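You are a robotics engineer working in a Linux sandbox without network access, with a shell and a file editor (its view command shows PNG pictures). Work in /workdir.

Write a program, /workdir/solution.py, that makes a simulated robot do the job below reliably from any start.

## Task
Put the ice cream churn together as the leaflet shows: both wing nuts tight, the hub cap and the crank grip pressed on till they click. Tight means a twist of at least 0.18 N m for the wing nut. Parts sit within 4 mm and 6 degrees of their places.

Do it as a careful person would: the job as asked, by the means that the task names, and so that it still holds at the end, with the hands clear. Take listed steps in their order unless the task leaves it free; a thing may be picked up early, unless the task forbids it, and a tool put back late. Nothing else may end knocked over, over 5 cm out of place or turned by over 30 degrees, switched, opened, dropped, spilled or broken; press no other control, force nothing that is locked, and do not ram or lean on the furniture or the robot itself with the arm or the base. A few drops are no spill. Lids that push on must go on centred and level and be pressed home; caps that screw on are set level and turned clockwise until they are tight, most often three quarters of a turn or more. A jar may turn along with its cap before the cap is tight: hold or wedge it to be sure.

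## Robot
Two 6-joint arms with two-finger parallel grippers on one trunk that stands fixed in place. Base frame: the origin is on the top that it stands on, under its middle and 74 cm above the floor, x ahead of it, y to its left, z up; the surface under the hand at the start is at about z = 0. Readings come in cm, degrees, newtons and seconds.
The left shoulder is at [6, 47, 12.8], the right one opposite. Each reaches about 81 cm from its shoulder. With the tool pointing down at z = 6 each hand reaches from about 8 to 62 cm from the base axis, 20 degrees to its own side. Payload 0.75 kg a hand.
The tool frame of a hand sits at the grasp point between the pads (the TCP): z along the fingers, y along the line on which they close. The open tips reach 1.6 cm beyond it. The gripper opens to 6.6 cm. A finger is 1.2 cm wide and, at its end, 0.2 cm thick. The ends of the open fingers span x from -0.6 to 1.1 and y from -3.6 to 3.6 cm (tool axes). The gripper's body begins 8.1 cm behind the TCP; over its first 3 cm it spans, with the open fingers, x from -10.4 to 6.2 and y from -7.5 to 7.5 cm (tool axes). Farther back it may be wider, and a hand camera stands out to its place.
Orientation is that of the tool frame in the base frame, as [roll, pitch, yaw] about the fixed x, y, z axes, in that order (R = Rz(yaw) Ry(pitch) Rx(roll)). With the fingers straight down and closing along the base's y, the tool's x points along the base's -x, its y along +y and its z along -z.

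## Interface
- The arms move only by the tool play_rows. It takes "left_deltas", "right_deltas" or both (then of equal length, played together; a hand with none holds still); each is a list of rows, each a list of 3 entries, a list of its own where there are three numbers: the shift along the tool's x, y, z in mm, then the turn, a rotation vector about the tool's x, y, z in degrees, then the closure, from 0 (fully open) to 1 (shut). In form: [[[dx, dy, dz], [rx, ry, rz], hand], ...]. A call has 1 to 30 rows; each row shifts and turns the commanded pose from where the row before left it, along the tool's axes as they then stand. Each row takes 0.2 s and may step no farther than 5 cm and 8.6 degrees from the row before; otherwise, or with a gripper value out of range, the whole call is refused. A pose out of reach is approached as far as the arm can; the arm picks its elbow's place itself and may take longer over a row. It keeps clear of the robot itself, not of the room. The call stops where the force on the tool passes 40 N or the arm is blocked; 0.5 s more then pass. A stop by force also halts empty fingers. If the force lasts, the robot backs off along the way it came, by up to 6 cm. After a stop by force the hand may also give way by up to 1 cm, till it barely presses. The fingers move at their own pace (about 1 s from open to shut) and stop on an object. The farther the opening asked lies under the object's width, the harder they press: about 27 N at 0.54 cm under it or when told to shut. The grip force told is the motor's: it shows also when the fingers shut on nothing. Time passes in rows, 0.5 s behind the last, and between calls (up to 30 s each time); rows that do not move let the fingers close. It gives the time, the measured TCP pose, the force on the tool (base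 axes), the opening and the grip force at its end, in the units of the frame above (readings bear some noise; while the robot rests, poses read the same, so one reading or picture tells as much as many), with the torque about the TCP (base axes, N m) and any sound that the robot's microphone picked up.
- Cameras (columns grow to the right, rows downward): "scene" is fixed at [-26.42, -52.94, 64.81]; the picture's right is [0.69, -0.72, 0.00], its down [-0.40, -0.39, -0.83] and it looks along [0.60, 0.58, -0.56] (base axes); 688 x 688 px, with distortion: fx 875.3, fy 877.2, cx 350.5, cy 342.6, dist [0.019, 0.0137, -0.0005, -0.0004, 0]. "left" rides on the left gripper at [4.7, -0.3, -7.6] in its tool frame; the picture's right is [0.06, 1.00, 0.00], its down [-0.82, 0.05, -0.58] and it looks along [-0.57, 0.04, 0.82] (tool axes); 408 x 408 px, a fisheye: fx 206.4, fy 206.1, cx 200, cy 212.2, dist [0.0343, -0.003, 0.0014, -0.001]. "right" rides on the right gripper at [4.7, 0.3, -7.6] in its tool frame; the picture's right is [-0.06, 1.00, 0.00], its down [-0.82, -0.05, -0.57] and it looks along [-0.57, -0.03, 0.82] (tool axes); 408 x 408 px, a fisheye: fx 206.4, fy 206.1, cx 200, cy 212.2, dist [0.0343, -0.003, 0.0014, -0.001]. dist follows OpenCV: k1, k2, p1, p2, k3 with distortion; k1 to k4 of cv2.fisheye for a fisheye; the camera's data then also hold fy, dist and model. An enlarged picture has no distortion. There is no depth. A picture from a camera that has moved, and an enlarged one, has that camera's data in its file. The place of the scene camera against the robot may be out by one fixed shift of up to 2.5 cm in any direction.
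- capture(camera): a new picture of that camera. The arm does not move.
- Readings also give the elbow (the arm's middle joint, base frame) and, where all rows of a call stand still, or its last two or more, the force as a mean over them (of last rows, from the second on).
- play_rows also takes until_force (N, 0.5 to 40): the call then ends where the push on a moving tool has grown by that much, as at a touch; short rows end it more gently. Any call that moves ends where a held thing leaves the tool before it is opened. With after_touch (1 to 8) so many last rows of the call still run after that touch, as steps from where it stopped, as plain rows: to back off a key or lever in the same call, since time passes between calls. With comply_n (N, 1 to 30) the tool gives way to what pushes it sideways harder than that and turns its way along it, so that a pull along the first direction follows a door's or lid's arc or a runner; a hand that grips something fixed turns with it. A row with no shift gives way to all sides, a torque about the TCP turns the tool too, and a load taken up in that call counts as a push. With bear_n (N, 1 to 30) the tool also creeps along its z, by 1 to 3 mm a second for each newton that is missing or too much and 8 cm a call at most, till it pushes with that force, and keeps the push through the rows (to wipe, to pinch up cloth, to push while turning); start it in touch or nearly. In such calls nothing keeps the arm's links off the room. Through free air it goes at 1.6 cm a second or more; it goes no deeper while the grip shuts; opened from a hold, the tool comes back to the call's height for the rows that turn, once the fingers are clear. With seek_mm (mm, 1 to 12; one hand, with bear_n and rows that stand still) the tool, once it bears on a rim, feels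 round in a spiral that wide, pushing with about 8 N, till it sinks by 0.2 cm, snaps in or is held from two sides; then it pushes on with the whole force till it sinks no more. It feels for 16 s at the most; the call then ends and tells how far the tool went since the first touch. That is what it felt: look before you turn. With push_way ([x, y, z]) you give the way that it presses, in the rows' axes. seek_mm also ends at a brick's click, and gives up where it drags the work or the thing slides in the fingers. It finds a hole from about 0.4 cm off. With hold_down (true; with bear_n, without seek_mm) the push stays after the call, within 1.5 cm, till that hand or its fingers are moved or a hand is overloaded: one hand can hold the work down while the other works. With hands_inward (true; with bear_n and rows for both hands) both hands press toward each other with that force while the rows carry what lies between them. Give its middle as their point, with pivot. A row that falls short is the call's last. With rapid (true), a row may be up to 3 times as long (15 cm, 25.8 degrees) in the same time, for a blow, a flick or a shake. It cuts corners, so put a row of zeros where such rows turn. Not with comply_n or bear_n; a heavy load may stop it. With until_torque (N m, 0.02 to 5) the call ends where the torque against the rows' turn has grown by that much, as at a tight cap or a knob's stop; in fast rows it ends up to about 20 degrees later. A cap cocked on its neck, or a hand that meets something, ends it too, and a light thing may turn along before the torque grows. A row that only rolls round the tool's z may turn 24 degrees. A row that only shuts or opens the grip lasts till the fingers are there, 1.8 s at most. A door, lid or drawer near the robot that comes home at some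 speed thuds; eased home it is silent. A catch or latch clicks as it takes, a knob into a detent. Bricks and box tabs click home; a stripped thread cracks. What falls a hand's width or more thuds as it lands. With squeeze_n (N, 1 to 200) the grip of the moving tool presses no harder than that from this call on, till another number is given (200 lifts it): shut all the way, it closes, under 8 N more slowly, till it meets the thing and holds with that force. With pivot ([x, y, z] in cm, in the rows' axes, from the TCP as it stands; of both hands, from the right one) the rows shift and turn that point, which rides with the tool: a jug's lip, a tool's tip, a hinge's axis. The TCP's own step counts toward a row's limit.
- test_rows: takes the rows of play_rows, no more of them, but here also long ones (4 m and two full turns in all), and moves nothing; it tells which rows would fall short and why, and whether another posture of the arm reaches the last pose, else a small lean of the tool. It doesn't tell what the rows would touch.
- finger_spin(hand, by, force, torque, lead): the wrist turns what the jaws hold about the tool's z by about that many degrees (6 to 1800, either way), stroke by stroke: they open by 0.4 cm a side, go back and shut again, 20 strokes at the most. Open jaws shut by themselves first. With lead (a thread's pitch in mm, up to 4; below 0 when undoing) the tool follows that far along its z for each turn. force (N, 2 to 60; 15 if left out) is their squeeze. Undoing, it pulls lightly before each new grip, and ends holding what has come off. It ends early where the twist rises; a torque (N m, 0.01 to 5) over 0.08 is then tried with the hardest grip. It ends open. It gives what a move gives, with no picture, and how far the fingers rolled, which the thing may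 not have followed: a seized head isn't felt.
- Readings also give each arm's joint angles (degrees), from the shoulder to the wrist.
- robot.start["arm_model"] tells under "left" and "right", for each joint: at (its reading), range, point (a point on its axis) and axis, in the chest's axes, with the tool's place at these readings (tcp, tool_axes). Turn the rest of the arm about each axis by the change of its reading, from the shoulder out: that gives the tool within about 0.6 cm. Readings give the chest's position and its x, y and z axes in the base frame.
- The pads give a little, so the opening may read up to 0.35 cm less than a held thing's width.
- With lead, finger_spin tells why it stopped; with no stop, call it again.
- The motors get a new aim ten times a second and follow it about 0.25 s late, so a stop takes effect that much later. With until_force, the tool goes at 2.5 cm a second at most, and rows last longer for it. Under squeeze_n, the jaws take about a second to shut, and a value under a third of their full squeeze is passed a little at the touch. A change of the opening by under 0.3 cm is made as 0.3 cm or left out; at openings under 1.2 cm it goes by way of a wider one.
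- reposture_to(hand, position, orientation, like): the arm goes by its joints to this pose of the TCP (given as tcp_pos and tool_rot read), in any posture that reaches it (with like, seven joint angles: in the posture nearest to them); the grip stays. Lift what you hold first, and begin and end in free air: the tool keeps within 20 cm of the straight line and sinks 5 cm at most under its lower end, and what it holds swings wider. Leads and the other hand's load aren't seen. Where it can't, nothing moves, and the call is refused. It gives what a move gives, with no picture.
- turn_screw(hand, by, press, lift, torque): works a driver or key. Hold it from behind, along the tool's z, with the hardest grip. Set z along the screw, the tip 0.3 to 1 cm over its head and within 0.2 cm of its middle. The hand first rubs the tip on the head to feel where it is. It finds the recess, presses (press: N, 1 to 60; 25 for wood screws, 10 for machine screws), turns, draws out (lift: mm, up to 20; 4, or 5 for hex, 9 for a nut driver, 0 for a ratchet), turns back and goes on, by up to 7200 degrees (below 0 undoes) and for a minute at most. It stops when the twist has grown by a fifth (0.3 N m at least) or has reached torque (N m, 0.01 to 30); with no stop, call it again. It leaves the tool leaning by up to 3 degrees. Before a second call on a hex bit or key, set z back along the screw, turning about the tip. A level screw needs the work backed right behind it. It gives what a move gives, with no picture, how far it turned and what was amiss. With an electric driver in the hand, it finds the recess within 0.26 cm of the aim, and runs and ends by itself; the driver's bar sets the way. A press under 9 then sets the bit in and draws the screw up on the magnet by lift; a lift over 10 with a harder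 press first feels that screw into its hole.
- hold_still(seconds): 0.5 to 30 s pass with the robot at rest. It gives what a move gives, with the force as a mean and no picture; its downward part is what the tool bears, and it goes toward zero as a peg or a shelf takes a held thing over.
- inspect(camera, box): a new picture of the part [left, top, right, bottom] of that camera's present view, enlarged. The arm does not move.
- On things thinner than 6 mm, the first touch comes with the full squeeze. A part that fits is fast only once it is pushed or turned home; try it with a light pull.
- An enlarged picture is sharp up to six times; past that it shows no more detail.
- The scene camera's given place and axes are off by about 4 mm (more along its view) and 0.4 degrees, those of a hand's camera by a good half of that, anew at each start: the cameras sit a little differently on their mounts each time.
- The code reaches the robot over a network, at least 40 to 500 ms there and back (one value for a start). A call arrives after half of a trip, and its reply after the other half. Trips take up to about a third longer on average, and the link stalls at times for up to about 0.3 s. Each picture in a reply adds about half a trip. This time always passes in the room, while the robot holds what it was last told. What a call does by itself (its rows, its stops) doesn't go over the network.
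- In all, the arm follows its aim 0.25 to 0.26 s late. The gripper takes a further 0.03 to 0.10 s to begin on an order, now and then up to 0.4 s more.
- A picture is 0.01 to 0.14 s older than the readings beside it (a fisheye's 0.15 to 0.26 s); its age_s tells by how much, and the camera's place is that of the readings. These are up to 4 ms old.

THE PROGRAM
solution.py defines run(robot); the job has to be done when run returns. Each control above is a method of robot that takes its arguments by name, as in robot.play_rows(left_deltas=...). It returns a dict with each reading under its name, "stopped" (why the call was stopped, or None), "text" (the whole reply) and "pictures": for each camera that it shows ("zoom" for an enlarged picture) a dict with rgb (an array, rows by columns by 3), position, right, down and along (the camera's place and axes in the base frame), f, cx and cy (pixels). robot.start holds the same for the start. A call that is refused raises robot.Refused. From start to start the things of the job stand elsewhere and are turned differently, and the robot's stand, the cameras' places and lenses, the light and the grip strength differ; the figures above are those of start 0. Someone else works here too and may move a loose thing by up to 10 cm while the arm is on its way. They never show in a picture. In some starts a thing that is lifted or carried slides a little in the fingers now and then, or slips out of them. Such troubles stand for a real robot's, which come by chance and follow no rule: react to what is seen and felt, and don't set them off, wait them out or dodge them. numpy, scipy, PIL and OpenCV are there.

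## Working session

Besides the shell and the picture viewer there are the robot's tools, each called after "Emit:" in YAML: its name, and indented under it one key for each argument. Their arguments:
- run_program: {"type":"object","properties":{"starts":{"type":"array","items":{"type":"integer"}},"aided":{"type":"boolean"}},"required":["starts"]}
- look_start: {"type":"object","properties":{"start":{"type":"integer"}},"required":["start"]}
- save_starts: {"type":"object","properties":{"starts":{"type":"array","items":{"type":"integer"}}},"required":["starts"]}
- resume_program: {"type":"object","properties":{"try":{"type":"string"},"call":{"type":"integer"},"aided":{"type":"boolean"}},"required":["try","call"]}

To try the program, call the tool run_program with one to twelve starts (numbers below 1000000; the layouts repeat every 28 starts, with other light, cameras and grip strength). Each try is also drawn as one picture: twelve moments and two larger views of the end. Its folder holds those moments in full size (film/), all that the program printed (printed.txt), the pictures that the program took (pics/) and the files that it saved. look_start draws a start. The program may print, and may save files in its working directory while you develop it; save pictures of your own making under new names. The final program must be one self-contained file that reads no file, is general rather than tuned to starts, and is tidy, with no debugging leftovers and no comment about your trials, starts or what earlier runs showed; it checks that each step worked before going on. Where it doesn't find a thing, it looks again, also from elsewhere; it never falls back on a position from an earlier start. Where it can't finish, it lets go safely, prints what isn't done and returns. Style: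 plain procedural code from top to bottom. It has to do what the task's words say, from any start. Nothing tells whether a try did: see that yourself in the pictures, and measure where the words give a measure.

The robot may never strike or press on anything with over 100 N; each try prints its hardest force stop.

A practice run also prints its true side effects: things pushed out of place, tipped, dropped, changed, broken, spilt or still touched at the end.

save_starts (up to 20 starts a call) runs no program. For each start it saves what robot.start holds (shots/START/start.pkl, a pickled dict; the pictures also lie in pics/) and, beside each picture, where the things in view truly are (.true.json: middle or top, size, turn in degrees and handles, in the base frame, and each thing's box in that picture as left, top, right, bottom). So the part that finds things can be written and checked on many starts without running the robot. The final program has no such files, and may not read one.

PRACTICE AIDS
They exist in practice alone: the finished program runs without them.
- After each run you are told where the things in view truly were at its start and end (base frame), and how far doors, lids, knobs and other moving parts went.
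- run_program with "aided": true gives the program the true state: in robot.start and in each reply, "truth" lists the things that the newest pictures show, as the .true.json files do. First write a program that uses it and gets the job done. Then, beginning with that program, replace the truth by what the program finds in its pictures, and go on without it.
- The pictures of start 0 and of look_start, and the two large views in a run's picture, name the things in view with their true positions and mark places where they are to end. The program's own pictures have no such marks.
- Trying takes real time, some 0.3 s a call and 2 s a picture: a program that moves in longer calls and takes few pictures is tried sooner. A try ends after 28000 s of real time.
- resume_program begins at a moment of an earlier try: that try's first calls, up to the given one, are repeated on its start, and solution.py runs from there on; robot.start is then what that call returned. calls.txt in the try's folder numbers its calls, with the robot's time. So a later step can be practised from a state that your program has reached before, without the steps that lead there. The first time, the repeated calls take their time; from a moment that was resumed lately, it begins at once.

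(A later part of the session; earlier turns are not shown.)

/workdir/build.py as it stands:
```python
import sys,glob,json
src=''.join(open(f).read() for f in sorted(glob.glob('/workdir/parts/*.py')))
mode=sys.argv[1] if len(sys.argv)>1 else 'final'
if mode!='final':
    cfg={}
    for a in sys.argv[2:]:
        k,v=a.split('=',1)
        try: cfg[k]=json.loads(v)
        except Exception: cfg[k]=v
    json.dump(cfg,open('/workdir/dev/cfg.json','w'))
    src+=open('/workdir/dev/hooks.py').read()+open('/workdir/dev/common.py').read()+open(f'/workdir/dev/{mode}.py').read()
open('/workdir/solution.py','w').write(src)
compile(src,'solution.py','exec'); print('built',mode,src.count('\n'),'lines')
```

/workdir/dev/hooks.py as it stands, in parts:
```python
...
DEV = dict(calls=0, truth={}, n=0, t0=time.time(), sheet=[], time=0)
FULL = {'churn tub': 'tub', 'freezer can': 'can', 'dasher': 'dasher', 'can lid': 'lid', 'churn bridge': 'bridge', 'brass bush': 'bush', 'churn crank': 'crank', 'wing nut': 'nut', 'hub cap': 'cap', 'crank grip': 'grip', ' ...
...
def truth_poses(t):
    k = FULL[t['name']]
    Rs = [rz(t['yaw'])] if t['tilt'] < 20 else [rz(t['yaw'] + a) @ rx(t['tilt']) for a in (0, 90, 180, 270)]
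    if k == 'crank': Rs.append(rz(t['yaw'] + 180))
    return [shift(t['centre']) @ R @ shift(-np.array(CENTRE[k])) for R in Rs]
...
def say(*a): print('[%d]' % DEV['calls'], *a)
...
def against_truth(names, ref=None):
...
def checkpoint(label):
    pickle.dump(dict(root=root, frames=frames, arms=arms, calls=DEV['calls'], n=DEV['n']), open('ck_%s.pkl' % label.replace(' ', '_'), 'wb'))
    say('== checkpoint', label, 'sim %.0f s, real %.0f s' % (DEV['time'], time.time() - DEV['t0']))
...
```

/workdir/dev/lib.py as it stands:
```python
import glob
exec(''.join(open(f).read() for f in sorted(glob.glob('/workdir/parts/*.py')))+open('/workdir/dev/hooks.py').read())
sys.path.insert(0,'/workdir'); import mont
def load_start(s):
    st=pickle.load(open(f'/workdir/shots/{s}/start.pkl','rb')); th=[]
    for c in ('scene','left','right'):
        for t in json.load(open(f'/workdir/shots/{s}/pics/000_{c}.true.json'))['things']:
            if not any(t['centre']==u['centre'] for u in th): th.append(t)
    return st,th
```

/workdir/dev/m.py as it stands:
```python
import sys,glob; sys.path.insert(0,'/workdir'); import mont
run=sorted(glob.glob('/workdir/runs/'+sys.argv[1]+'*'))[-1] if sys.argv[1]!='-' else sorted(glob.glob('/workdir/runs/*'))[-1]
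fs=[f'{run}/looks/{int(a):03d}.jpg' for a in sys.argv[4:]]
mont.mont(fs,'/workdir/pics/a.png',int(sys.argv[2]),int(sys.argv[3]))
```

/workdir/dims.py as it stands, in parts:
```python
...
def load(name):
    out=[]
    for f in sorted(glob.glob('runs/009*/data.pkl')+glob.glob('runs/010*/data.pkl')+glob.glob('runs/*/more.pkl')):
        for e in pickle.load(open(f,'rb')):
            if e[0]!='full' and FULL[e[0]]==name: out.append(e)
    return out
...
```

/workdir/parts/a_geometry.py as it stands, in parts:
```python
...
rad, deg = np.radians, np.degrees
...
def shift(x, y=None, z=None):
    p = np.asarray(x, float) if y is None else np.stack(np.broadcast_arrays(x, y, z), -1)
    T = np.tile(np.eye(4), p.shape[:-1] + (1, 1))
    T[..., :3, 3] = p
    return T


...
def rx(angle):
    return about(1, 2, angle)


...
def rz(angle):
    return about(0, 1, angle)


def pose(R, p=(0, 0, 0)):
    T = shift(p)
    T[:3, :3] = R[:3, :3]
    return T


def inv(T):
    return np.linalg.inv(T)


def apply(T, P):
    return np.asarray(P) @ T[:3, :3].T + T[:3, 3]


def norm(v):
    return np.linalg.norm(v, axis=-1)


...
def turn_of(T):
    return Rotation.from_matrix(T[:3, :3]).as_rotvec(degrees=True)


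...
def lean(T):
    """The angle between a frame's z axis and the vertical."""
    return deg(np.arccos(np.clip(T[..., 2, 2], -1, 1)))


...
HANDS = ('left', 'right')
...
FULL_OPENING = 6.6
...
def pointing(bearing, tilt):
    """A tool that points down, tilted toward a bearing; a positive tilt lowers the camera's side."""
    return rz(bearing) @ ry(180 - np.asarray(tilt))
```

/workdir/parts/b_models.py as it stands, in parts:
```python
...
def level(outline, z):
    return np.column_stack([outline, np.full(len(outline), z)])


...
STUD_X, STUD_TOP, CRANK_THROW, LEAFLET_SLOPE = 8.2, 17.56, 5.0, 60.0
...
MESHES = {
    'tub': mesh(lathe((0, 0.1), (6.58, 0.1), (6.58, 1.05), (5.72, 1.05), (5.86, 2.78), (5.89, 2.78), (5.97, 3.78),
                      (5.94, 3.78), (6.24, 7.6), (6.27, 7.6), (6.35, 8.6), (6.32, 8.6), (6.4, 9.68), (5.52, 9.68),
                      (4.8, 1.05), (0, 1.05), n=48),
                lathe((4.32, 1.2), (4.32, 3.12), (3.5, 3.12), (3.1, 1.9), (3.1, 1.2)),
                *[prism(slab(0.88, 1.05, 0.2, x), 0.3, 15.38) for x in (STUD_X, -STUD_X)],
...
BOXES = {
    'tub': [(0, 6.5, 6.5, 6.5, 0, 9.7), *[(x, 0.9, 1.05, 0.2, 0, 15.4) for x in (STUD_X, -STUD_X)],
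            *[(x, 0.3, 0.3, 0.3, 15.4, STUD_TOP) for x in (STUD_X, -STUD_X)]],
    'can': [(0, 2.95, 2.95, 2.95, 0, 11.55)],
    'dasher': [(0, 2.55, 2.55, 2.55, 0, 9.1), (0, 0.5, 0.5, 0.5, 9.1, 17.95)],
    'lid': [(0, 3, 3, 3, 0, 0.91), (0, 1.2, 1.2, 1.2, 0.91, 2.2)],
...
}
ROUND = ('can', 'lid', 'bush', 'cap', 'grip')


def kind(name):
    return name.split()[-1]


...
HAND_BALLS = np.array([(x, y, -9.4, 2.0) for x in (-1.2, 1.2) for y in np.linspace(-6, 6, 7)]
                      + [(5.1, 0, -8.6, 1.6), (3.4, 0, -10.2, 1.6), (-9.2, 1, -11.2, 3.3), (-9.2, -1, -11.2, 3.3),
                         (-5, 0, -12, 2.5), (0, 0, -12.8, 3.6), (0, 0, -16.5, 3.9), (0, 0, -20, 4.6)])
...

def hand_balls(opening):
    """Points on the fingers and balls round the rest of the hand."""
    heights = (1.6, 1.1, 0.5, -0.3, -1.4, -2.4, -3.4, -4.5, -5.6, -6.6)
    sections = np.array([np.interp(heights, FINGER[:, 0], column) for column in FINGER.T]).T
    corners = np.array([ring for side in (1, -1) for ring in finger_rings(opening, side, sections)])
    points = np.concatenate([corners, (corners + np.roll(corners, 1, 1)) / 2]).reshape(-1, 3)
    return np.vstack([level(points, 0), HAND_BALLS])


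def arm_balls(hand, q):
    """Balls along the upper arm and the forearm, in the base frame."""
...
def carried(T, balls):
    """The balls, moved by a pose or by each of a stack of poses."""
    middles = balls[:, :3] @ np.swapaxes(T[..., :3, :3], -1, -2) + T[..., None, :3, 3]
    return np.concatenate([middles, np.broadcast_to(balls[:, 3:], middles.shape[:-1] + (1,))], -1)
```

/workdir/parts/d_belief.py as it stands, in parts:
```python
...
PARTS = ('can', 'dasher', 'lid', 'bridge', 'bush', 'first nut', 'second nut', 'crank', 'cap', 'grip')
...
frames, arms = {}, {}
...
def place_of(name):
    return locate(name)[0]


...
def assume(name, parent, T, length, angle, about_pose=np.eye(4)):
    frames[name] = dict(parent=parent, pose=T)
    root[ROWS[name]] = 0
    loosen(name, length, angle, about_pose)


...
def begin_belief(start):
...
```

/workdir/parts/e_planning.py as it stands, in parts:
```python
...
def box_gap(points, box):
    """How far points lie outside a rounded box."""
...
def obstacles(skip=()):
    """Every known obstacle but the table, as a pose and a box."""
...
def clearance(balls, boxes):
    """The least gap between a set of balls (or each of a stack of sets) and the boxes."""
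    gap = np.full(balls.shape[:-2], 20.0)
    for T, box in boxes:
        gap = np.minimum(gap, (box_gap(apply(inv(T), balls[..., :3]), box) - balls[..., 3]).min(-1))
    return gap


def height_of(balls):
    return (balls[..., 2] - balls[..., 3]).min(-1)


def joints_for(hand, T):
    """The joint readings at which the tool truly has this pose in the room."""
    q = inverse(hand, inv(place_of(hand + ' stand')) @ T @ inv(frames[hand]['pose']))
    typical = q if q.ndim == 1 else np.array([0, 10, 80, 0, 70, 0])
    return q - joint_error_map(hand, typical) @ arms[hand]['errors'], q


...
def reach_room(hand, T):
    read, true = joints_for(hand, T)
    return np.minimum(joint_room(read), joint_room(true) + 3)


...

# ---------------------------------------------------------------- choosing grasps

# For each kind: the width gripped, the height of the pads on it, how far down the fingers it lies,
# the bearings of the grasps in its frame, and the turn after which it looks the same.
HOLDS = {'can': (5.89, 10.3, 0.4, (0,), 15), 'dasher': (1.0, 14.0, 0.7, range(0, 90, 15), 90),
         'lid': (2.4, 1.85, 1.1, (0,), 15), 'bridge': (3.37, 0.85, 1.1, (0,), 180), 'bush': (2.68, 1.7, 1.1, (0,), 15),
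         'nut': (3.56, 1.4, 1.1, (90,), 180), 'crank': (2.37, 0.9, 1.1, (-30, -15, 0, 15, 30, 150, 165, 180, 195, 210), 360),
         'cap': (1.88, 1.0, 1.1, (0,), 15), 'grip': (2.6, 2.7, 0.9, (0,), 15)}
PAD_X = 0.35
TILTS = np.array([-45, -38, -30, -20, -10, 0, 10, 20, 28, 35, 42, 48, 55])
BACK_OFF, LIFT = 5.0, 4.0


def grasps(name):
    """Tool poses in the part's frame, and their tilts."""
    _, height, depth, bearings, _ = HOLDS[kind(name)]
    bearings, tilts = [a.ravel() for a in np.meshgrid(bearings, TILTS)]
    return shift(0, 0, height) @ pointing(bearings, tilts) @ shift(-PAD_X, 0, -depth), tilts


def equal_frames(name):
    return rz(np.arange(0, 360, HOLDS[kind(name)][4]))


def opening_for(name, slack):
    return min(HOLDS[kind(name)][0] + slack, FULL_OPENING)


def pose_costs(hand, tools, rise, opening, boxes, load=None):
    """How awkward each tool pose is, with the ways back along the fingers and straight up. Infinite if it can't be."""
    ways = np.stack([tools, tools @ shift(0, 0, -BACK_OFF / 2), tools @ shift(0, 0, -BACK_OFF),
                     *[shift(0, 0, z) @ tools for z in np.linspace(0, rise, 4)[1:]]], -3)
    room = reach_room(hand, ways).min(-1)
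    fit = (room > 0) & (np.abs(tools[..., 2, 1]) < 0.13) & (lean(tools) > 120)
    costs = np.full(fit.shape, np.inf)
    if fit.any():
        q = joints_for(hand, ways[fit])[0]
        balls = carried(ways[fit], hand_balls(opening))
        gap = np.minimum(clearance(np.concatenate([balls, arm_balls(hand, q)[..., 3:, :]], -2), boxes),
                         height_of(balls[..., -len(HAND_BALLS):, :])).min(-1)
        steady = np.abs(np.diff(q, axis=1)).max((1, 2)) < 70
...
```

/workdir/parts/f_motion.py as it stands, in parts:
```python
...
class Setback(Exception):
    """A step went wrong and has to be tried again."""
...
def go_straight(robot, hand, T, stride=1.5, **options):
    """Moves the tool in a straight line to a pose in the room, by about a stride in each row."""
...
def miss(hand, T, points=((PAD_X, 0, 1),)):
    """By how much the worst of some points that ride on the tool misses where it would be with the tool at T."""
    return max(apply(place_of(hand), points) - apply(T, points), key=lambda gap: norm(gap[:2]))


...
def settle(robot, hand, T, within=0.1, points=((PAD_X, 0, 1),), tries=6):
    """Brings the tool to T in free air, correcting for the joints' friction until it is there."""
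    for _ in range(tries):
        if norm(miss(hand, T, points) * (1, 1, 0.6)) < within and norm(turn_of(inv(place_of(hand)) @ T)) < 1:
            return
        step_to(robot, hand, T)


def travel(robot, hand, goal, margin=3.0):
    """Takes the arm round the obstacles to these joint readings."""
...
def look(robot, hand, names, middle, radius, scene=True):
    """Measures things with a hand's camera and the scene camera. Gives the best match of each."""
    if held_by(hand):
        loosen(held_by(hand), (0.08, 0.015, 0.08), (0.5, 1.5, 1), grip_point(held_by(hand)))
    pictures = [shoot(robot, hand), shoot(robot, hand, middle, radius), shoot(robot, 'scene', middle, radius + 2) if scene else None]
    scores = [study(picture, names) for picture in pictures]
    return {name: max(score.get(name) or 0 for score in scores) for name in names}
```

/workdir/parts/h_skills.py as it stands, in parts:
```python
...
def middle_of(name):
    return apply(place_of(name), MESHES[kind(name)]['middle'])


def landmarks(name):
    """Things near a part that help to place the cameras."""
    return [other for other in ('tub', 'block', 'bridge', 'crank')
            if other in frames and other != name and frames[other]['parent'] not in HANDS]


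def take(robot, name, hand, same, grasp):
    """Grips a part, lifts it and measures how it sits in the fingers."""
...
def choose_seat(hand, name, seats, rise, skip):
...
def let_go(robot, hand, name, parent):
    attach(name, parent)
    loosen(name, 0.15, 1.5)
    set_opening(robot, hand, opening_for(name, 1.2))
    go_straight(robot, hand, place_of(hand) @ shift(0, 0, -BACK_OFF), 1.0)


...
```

View /workdir/pics/a.png

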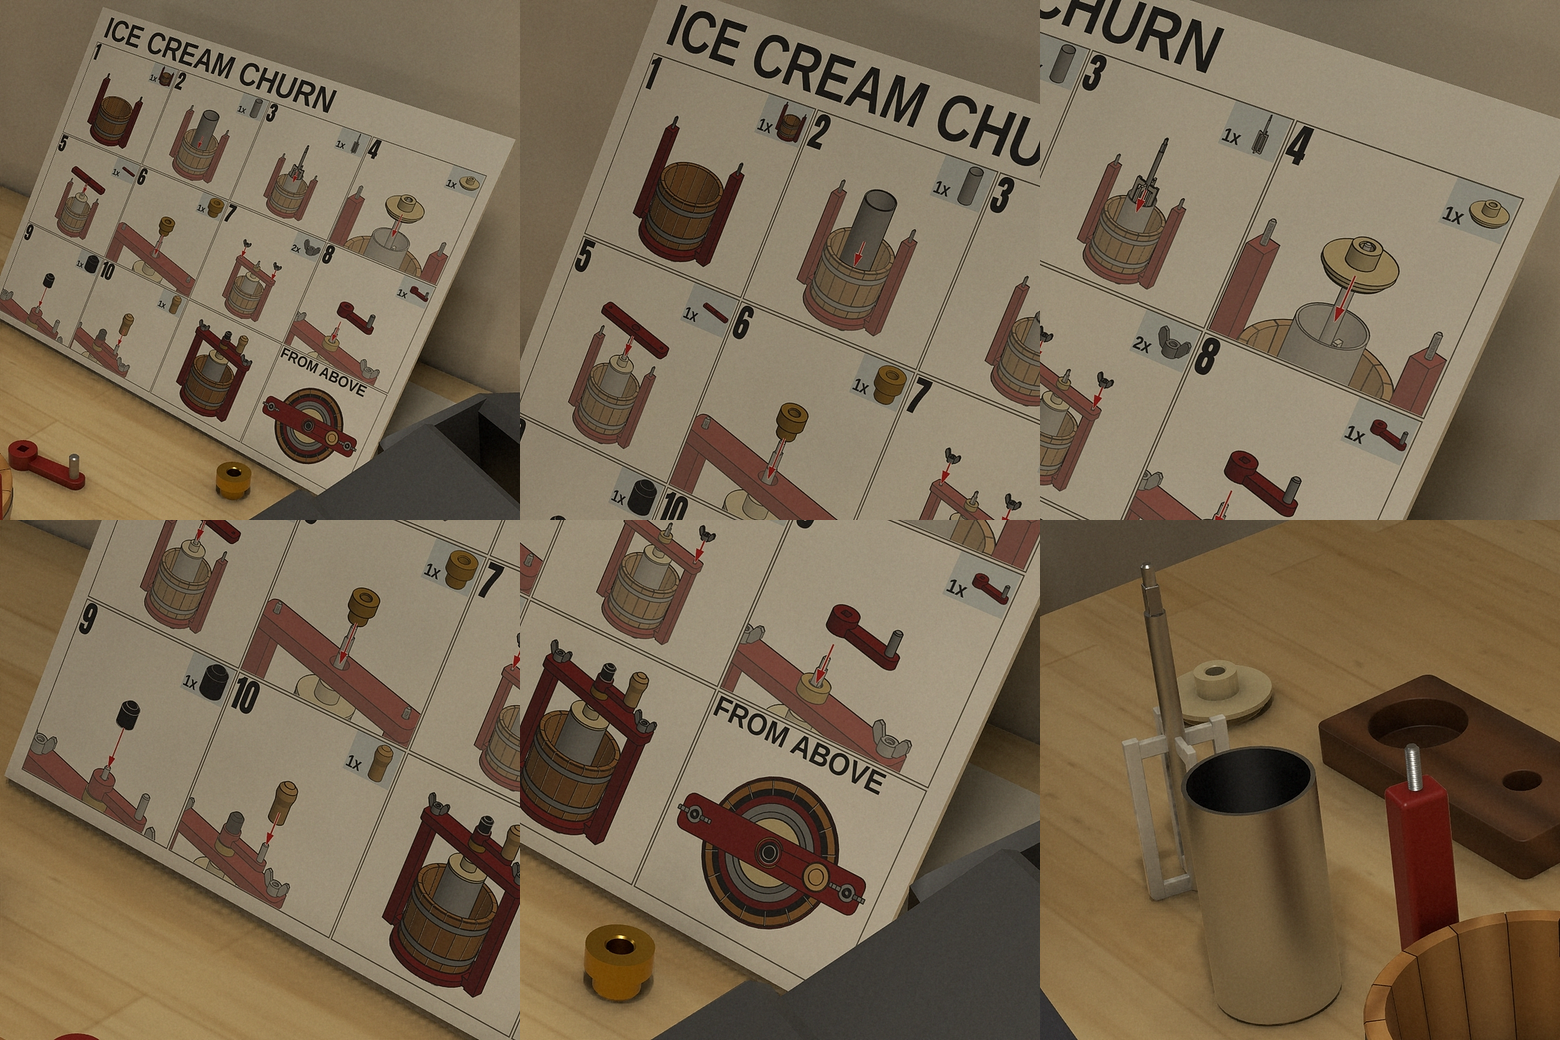

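```bash
cd /workdir; python - <<'E'
import re
s=open('parts/e_planning.py').read()
i=s.index('# ---------------------------------------------------------------- choosing grasps')
s=s[:i]+'''# ---------------------------------------------------------------- choosing grasps

# For each kind: the width gripped, the height of the pads on it, how far down the fingers it lies,
# the bearings of the grasps in its frame, and the turn after which it looks the same.
HOLDS = {'can': (5.89, 10.3, 0.4, (0,), 15), 'dasher': (1.0, 14.0, 0.7, range(0, 90, 15), 90),
         'lid': (2.4, 1.85, 1.1, (0,), 15), 'bridge': (3.37, 0.85, 1.1, (0,), 180), 'bush': (2.68, 1.55, 1.1, (0,), 15),
         'nut': (3.56, 1.4, 1.2, (90,), 180), 'crank': (2.37, 0.9, 1.1, (-30, -15, 0, 15, 30, 150, 165, 180, 195, 210), 360),
         'cap': (1.88, 1.0, 1.1, (0,), 15), 'grip': (2.6, 2.9, 0.9, (0,), 15)}
PAD_X = 0.35
TILTS = np.array([side + tilt for side in (0, 90, 180, -90) for tilt in (-38, -30, -20, -10, 0, 10, 20, 28, 36, 45)])
BACK_OFF, LIFT, RELAY_COST = 5.0, 4.0, 3.0


def grasps(name):
    """Tool poses in the part's frame."""
    _, height, depth, bearings, _ = HOLDS[kind(name)]
    bearings, tilts = [a.ravel() for a in np.meshgrid(bearings, TILTS)]
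    tools = shift(0, 0, height) @ pointing(bearings, tilts) @ shift(-PAD_X, 0, -depth)
    return tools[clearance(carried(tools, HAND_BALLS), [(np.eye(4), box) for box in BOXES[kind(name)]]) > 0.5]


def equal_frames(name):
    return rz(np.arange(0, 360, HOLDS[kind(name)][4]))


def opening_for(name, slack):
    return min(HOLDS[kind(name)][0] + slack, FULL_OPENING)


def pose_costs(hand, tools, rise, opening, boxes):
    """How awkward each tool pose is, with the ways back along the fingers and straight up. Infinite if it can't be."""
    costs = np.full(tools.shape[:-2], np.inf)
    fit = (np.abs(tools[..., 2, 1]) < 0.13) & (lean(tools) > 122)
    fit[fit] = reach_room(hand, tools[fit]) > 0
    if not fit.any():
        return costs
    tools = tools[fit]
    ways = np.stack([tools, tools @ shift(0, 0, -BACK_OFF / 2), tools @ shift(0, 0, -BACK_OFF),
                     *[shift(0, 0, z) @ tools for z in (rise / 2, rise)]], 1)
    room, q = reach_room(hand, ways).min(1), joints_for(hand, ways)[0]
    body = np.concatenate([carried(ways, HAND_BALLS), arm_balls(hand, q)[..., 3:, :]], -2)
    gap = np.min([clearance(carried(ways, finger_points(opening)[::3]), boxes), clearance(body, boxes), height_of(body)], (0, 2))
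    steady = np.abs(np.diff(q, axis=1)).max((1, 2)) < 70
    tilt = deg(np.arcsin(-tools[:, 2, 0]))
    cost = (3 * np.exp(-room / 7) + 4 * np.exp(-gap / 0.8) + np.abs(q[:, 0, 5]) / 300 + np.abs(q[:, 0, 3]) / 150
            + ((tilt - 15) / 50) ** 2)
    costs[fit] = np.where((room > 0) & (gap > 0.2) & steady, cost, np.inf)
    return costs


def free_spots(name, count=9):
    """Places on the table, well apart, with room round them to set a part down."""
    spots = np.array([(x, y, 0.0) for x in np.arange(6, 50, 2) for y in np.arange(-36, 50, 2)])
    room = clearance(level(spots + (0, 0, 1), 0)[:, None], obstacles([name]))
    room = room - np.abs(MESHES[kind(name)]['points'][:, :2]).max()
    merit = np.minimum(room, 9) - np.abs(spots[:, 1]) / 12
    merit[room < 3] = -np.inf
    chosen = []
    while len(chosen) < count and np.isfinite(merit.max()):
        chosen.append(spots[merit.argmax()])
        merit[norm(spots - chosen[-1]) < 8] = -np.inf
    return chosen


def plan_move(name, seat_costs):
    """The first leg of the best way to a seat, by way of the table where the part has to be turned up or handed over.
    Gives the hand, the part's frame, the grasp, and the poses on the table to choose from (None for the seat)."""
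    tools, same, boxes = grasps(name), equal_frames(name), obstacles([name])

    def costs_at(T):
        return np.array([pose_costs(hand, (T @ same)[:, None] @ tools, LIFT, opening_for(name, 2.2), boxes) for hand in HANDS])

    here = costs_at(place_of(name))
    onward = np.array([seat_costs(hand, tools) for hand in HANDS])
    via, stops, stop_costs = np.full(onward.shape, -1), [], []
    for relays, rests in enumerate((RESTS[kind(name)][:1], RESTS[kind(name)][1:2]), 1):
        if (here.min(1) + onward).min() < 3 + relays * (RELAY_COST + 1.5):
            break
        for rest in rests:
            yaws = np.arange(0, HOLDS[kind(name)][4] if lean(rest) < 1 else 360, 45)
            stops += [shift(spot) @ rz(yaw) @ rest for spot in free_spots(name) for yaw in yaws]
        stop_costs += [costs_at(T).min(1) for T in stops[len(stop_costs):]]
        for _ in range(2 if stops else 0):
            total = np.array(stop_costs) + (np.array(stop_costs) + onward).min((1, 2))[:, None, None] + RELAY_COST
            via = np.where(total.min(0) < onward, total.argmin(0), via)
            onward = np.minimum(total.min(0), onward)
    total = here.min(1) + onward
    h, g = np.unravel_index(total.argmin(), total.shape)
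    if not np.isfinite(total[h, g]):
        raise Setback('no grasp leads the %s to its place' % name)
    return HANDS[h], same[here[h, :, g].argmin()], tools[g], None if via[h, g] < 0 else stops[via[h, g]] @ same, total[h, g]
'''
s=s.replace('''    gap = np.full(balls.shape[:-2], 20.0)
    for T, box in boxes:
        gap = np.minimum(gap, (box_gap(apply(inv(T), balls[..., :3]), box) - balls[..., 3]).min(-1))
    return gap
''','''    sets = balls.reshape(-1, *balls.shape[-2:])
    middles = sets[..., :3].mean(1)
    radii = (norm(sets[..., :3] - middles[:, None]) + sets[..., 3]).max(1)
    gap = np.full(len(sets), 12.0)
    for T, box in boxes:
        near = box_gap(apply(inv(T), middles), box) - radii < gap
        if near.any():
            gap[near] = np.minimum(gap[near], (box_gap(apply(inv(T), sets[near, :, :3]), box) - sets[near, :, 3]).min(1))
    return gap.reshape(balls.shape[:-2])
''')
open('parts/e_planning.py','w').write(s)

s=open('parts/b_models.py').read()
s=s.replace('''def hand_balls(opening):
    """Points on the fingers and balls round the rest of the hand."""
''','''def finger_points(opening):
''').replace('''    points = np.concatenate([corners, (corners + np.roll(corners, 1, 1)) / 2]).reshape(-1, 3)
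    return np.vstack([level(points, 0), HAND_BALLS])
''','''    return level(np.concatenate([corners, (corners + np.roll(corners, 1, 1)) / 2]).reshape(-1, 3), 0)


def hand_balls(opening):
    return np.vstack([finger_points(opening), HAND_BALLS])
''')
s=s.replace('''def kind(name):
    return name.split()[-1]
''','''# The tilts about its x axis at which each can rest, the upright one first.
RESTING_TILTS = {'tub': (0,), 'block': (0,), 'can': (0, 90, 180), 'dasher': (0, 90), 'lid': (0, 180), 'bridge': (0,),
                 'bush': (0, 90, 180), 'nut': (0, 90), 'crank': (0,), 'cap': (0, 90, 180), 'grip': (0, 85)}


def kind(name):
    return name.split()[-1]


def on_table(name, T):
    """The pose, raised or lowered until the part touches the table."""
    return shift(0, 0, -apply(T, MESHES[kind(name)]['points'])[:, 2].min()) @ T


RESTS = {name: [on_table(name, rx(tilt) @ shift(-MESHES[name]['middle'])) for tilt in tilts]
         for name, tilts in RESTING_TILTS.items()}
''').replace("ROUND = ('can', 'lid', 'bush', 'cap', 'grip')\n\n\n","ROUND = ('can', 'lid', 'bush', 'cap', 'grip')\n")
open('parts/b_models.py','w').write(s)
E
cat > dev/t5.py <<'E'
exec(open('/workdir/dev/lib.py').read()); exec(open('/workdir/dev/common.py').read())
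L=json.load(open('/workdir/dev/layouts.json'))
SE={'can':(1.8,10.5),'dasher':(2.18,13),'lid':(12.74,9.3),'bridge':(15.62,6.3),'bush':(16,6),'nut':(16.75,2.8),'crank':(18,4),'cap':(19.3,2.5),'grip':(18.7,4)}
for s in map(int,sys.argv[1:]) if len(sys.argv)>1 else range(28):
    st,_=load_start(s); begin_belief(st)
    nuts=['first nut','second nut']
    for t in L[str(s)]:
        if t['name'] in FULL:
            k=FULL[t['name']]; n=nuts.pop(0) if k=='nut' else k
            rest(n,truth_poses(t)[0],0.1,1)
    out=[]; t0=time.time()
    for n in PARTS:
        z,rise=SE[kind(n)]; x={'first nut':8.2,'second nut':-8.2,'grip':5}.get(n,0)
        local=shift(x,0,z)@(equal_frames('bush' if kind(n)=='nut' else n) if n!='crank' else rz(np.array([0,180])))
        seats=place_of('tub')@local
        done=[m for m in PARTS if frames[m]['parent']=='tub']
        skip={'can':[],'dasher':[]}.get(n,[])
        def sc(hand,tools):
            c=pose_costs(hand,seats[:,None]@tools,rise,opening_for(n,1.0),obstacles([n])).min(0)
            if kind(n)=='nut': c=c+np.where(lean(tools)<165,np.inf,(180-lean(tools))/5)
            return c
        legs=[]
        try:
            for _ in range(5):
                hand,same,g,stop,c=plan_move(n,sc); legs.append('%s%d'%(hand[0],round(deg(np.arctan2(-g[2,0],-g[2,2])))))
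                if not legs[1:]: c0=c
                if stop is None: break
                assume(n,None,stop[0],0.1,1)
            out.append('%s %s %.0f'%(kind(n),'>'.join(legs),c0))
        except Setback as e: out.append('%s FAIL'%n.upper())
        assume(n,'tub',local[0],0.1,1)
    print(s,'%.0fs'%(time.time()-t0),' | '.join(out),flush=True)
E
timeout 550 python dev/t5.py
```

```text
0 11s can l10 1 | dasher l10 1 | lid l10 2 | bridge r10 1 | bush r20 3 | nut r-90>r-38>r0 12 | nut r52>r20>l0 13 | crank l10 2 | cap r20 3 | grip r80>r52 7
1 7s can l10 1 | dasher l10 1 | lid l0 2 | bridge l45 4 | bush l10 3 | nut l-38>l0 9 | nut r52>l0 9 | crank r36 4 | cap l0 3 | grip r90>r52 7
2 6s can l10 1 | dasher l10 1 | lid l0 3 | bridge l28 2 | bush l0 3 | nut l-38>l0 8 | nut l-80>l-38>l0 12 | crank l10 3 | cap l10 2 | grip l52 3
3 9s can l10 1 | dasher l20 1 | lid l10 3 | bridge l28 2 | bush l10 3 | nut r-90>r-38>r0 12 | SECOND NUT FAIL | crank r20 4 | cap r20 3 | grip r-70>r52 7
4 3s can l10 1 | dasher l20 1 | lid l10 2 | bridge r20 2 | bush l10 3 | nut r52>r0 10 | nut r52>l0 11 | crank l10 3 | cap r28 3 | grip r52 4
5 9s can l10>r10 4 | dasher r20 1 | lid r36 3 | bridge r0 1 | bush r20 4 | nut r52>r0 10 | nut r90>r-38>r0 13 | crank r10 2 | cap r0 3 | grip l110>l52 9
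6 6s can l10 1 | dasher l20 1 | lid l10 2 | bridge r36 3 | bush l0 3 | nut l-38>l0 9 | nut r100>r52>l0 15 | crank r20 3 | cap r20 3 | grip r-54 4
7 6s can l10 1 | dasher l10 1 | lid l0 2 | bridge l20 1 | bush l0 3 | nut l-38>l0 9 | nut l-90>r-38>l0 12 | crank l0 3 | cap r36 4 | grip l52 3
8 11s can l20 2 | dasher r28 1 | lid r20 2 | bridge r10 1 | bush l28 4 | nut r-80>r-38>r0 13 | nut r-70>r52>l0 14 | crank r10 3 | cap r28 4 | grip l90>l52 7
9 4s can l0 1 | dasher l20 1 | lid l10 2 | bridge r10 1 | bush l-10 5 | nut l52>l0 9 | nut r-38>r0 8 | crank r10 3 | cap r10 3 | grip r-54 5
10 9s can l36 2 | dasher l45 2 | lid r10 2 | bridge r10 1 | bush l10>r10 6 | nut l52>r0 8 | SECOND NUT FAIL | crank r10 2 | cap r10 3 | grip r-80>l52 7
11 9s can l10 1 | dasher l10 1 | lid l0 2 | bridge l10 1 | bush l0 3 | nut r90>r52>l0 12 | nut l-38>l0 9 | crank r20>l10 6 | cap l28 3 | grip l-30 6
12 5s can l10 1 | dasher l20 1 | lid l10 2 | bridge r0 2 | bush l10 3 | nut r52>r0 9 | SECOND NUT FAIL | crank r10 3 | cap r10 2 | grip l-54 4
13 7s can l20 1 | dasher l28 1 | lid l20 3 | bridge r28 3 | bush l28 5 | nut r118>l-38>l10 15 | SECOND NUT FAIL | crank r20 3 | cap l20 3 | grip r52 3
14 10s can l20 1 | dasher l28 1 | lid r10 2 | bridge r20 3 | bush r0 4 | nut r90>r52>r0 12 | nut r100>r52>r0 12 | crank r0 3 | cap r10 2 | GRIP FAIL
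15 5s can l10 1 | dasher l20 1 | lid l10 2 | bridge r20 2 | bush l10 3 | nut l-70>r-38>r0 18 | nut r-38>l0 10 | crank l10 3 | cap r20 3 | grip r-38 4
16 5s can l10 1 | dasher l20 1 | lid l10 2 | bridge r45 5 | bush l10 3 | nut l-38>l0 9 | nut l110>l52>l0 13 | crank r28 4 | cap r20 3 | grip r52 3
17 8s can l10 1 | dasher l20 1 | lid l10 2 | bridge r10 1 | bush l10 3 | nut l-38>r10 11 | nut r135>l-38>l0 18 | crank r28 4 | cap r10 3 | grip l135>l52 11
18 7s can l10 1 | dasher l20 1 | lid l0 2 | bridge r20 2 | bush l0 3 | nut r110>l-38>l0 13 | nut r52>l0 9 | crank r10 3 | cap r10 3 | grip r100>r52 7
19 8s can l10 1 | dasher l10 1 | lid l0 2 | bridge r45 4 | bush l0 4 | nut l90>l-38>l0 13 | nut r52>l0 10 | crank l20 4 | cap l10 3 | GRIP FAIL
20 5s can l20 1 | dasher l28 1 | lid l20 2 | bridge r10 1 | bush l28 5 | nut r52>r0 12 | nut r-38>r0 9 | crank r0 3 | cap r10 3 | grip r52 4
21 7s can l10 1 | dasher l20 1 | lid l20 2 | bridge r28 2 | bush l-54 10 | nut r90>r-38>r0 13 | nut r52>l0 8 | crank r28 3 | cap r28 4 | grip r52 5
22 5s can l10 1 | dasher l20 1 | lid l10 2 | bridge r36 3 | bush l10 4 | nut r-38>r10 12 | nut r100>r52>l0 12 | crank l20 3 | cap r36 4 | grip r52 4
23 6s can l10 1 | dasher l20 1 | lid l10 2 | bridge r20 3 | bush l10 3 | nut r52>r10 11 | nut l-100>l-38>l10 15 | crank r10 3 | cap r10 3 | grip r52 4
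24 12s can l10 1 | dasher l10 1 | lid l10 2 | BRIDGE FAIL | bush l20 4 | nut r110>r52>l0 12 | nut r-90>r52>l0 12 | crank r0>l10 6 | cap r36 5 | grip l52 4
25 6s can l10 1 | dasher l10 1 | lid l0 2 | bridge r36 2 | bush l0 3 | nut l52>l0 8 | nut r-38>l0 10 | crank r36 4 | cap l10 2 | grip r-90>r52 7
26 8s can l10 1 | dasher l20 1 | lid l10 2 | bridge r10 1 | bush r10 4 | nut l90>l52>r10 15 | nut r52>r0 9 | crank r10 3 | cap r10 2 | GRIP FAIL
27 9s can l10 2 | dasher l28 1 | lid l20 3 | bridge r20 2 | bush l10 5 | FIRST NUT FAIL | nut r-70>r-38>r0 13 | crank r20 3 | cap r20 3 | grip r90>r52 7
```

```bash
cd /workdir; cat > dev/x3.py <<'E'
def xdown(robot,hand,name,poses):
    seat=poses[choose_seat(hand,name,poses,LIFT,[])]
    goal=lambda z:shift(0,0,z)@seat@inv(frames[name]['pose'])
    travel(robot,hand,joints_for(hand,goal(LIFT))[0])
    settle(robot,hand,goal(1.5),0.3)
    look(robot,hand,[name,*landmarks(name)],middle_of(name),3); against_truth([name])
    settle(robot,hand,goal(0.5),0.2)
    for z in (0.15,-0.1,-0.3):
        r=go_straight(robot,hand,goal(z),0.5); e=miss(hand,goal(z))
        say('  z %.2f'%z,'miss',e,'F',r[hand+'_mean force'])
        if e[2]>0.15 and z<0: break
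    let_go(robot,hand,name,None)
    T=place_of(name); rest(name,on_table(name,pose(seat,T[:3,3])),0.3,8)
    look(robot,hand,[name,*landmarks(name)],middle_of(name),3); against_truth([name])
def main(robot):
    name='first nut'
    sx=min((STUD_X,-STUD_X),key=lambda x:apply(place_of('tub'),(x,0,0))[1])
    local=shift(sx,0,16.75)@equal_frames('bush')
    def sc(hand,tools):
        c=pose_costs(hand,(place_of('tub')@local)[:,None]@tools,2.8,opening_for(name,1.0),obstacles([name])).min(0)
        return c+np.where(lean(tools)<165,np.inf,(180-lean(tools))/5)
    while True:
        hand,same,g,stop,c=plan_move(name,sc)
        say('plan',hand,deg(np.arctan2(-g[2,0],-g[2,2])),c,None if stop is None else stop[0][:3,3])
        take(robot,name,hand,same,g); against_truth([name])
        say('in hand vs plan',(frames[name]['pose']@g)[:3,3],turn_of(frames[name]['pose']@g),'open',arms[hand]['opening'])
        checkpoint('nut taken %d'%DEV['calls'])
        if stop is None: break
        xdown(robot,hand,name,stop)
        checkpoint('nut down %d'%DEV['calls'])
E
python build.py x3 resume=/workdir/runs/018_start0/ck_bush.pkl
```

```text
built x3 1314 lines
```

Emit:
resume_program:
  try: "018_start0"
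  call: 291
  aided: true

```text
start 0: the program ran to its end; ended at 339 s after 35 calls; force stops 0; side effects: none; picture: runs/019_start0/film.png
truly, at the start (base frame, cm): churn tub middle [18.2, 3.6, 8.8], turned -101.0 degrees; freezer can middle [18.9, 22.7, 5.8], turned 106.0 degrees; dasher middle [21.3, 32.6, 9.0], turned 75.0 degrees; can lid middle [32.7, 47.0, 1.2], turned 127.0 degrees; churn bridge middle [30.9, -17.5, 0.6], turned -90.0 degrees; brass bush middle [42.4, -5.4, 1.1], turned 62.0 degrees; churn crank middle [34.3, 7.0, 1.4], turned -81.0 degrees; wing nut middle [10.4, -13.3, 0.8], turned 101.0 degrees; wing nut middle [29.9, -31.1, 0.8], turned -150.0 degrees; hub cap middle [46.0, -20.8, 0.9], turned 79.0 degrees; crank grip middle [30.8, -3.4, 1.2], turned 109.0 degrees; dasher block middle [36.8, 29.5, 1.2], turned -90.0 degrees; ice cream churn leaflet middle [56.8, 7.0, 13.3], turned -93.0 degrees; pump collar middle [32.8, -49.0, 1.7], turned -90.0 degrees
truly, at the end (base frame, cm): churn tub middle [18.2, 3.6, 8.8], turned -101.0 degrees; freezer can middle [18.2, 3.5, 7.6], turned 93.0 degrees; dasher middle [18.2, 3.5, 11.2], turned 78.0 degrees; can lid middle [18.2, 3.4, 13.9], turned 49.0 degrees; churn bridge middle [18.2, 3.5, 16.2], turned -101.0 degrees; brass bush middle [18.2, 3.5, 17.0], turned 94.0 degrees; churn crank middle [34.3, 7.0, 1.4], turned -81.0 degrees; wing nut middle [33.9, -16.1, 0.7], turned 45.0 degrees; wing nut middle [29.9, -31.1, 0.8], turned -150.0 degrees; hub cap middle [46.0, -20.8, 0.9], turned 79.0 degrees; crank grip middle [30.8, -3.4, 1.2], turned 109.0 degrees; ice cream churn leaflet middle [56.8, 7.0, 13.3], turned -93.0 degrees
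```

```bash
cd /workdir; cat $(ls -d runs/* | tail -1)/log.txt
```

```text
[291] plan right -89.99999999999999 11.93424888975364 [ 33.32 -15.32   0.78]
[297]   pic 1 right camera f206 tub 0.68 first nut 0.73
[297]   pic 2 right camera f730 first nut 0.71
[297]   pic 3 scene f5238 first nut 0.68
[300]   pic 4 right camera f206 tub 0.65 first nut 0.69
[300]   pic 5 right camera f619 first nut 0.69
[306]   pic 6 right camera f206 first nut 0.72
[306]   pic 7 right camera f803 first nut 0.68
[306]   pic 8 scene f5238 first nut 0.70
[306]    truth first nut [10.6, -13.5, 5.1] yaw 100.0 tilt 93 | belief-truth [-0.01 -0.04 -0.03] yaw 100 tilt 93.0
[306] in hand vs plan [-0.07  0.01 -0.06] [ 0.58 -3.13  1.17] open 3.5
[306] == checkpoint nut taken 306 sim 314 s, real 67 s
[311]   pic 9 right camera f206 tub 0.68 first nut 0.69
[311]   pic 10 right camera f628 first nut 0.64
[311]   pic 11 scene f5242 first nut 0.62
[311]    truth first nut [34.2, -15.9, 2.2] yaw 45.0 tilt 88 | belief-truth [ 0.11 -0.01 -0.01] yaw 45 tilt 88.0
[314]   z 0.15 miss [-0.02 -0.03 -0.05] F [1.91, 1.91, -0.1]
[315]   z -0.10 miss [0.05 0.08 0.21] F [-2.15, -2.36, -0.11]
[320]   pic 12 right camera f206 tub 0.74 first nut 0.63
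[320]   pic 13 right camera f918 first nut 0.43
[320]   pic 14 scene f5242 first nut 0.36
[320]    truth first nut [33.9, -16.1, 0.7] yaw 45.0 tilt 90 | belief-truth [ 0.11 -0.03  0.08] yaw 47 tilt 90.4
[320] == checkpoint nut down 320 sim 330 s, real 82 s
[320] plan right -37.99999999999999 8.02021383109032 [ 14. -24.   0.]
[326]   pic 15 right camera f206 tub 0.76 bridge 0.78 first nut 0.49
[326]   pic 16 right camera f736 tub 0.50 first nut 0.40
[326]   pic 17 scene f5242 first nut 0.40
Traceback (most recent call last):
  File "solution.py", line 1281, in run
    main(robot)
    ~~~~^^^^^^^
  File "solution.py", line 1309, in main
    take(robot,name,hand,same,g); against_truth([name])
    ~~~~^^^^^^^^^^^^^^^^^^^^^^^^
  File "solution.py", line 1132, in take
    raise Setback('the %s is not where it was' % name)
<run_path>.Setback: the first nut is not where it was
[326] == checkpoint end sim 338 s, real 90 s
```

```bash
cd /workdir; python dev/m.py - 3 500 2 7 10 13 14 16
```

```text
(no output)
```

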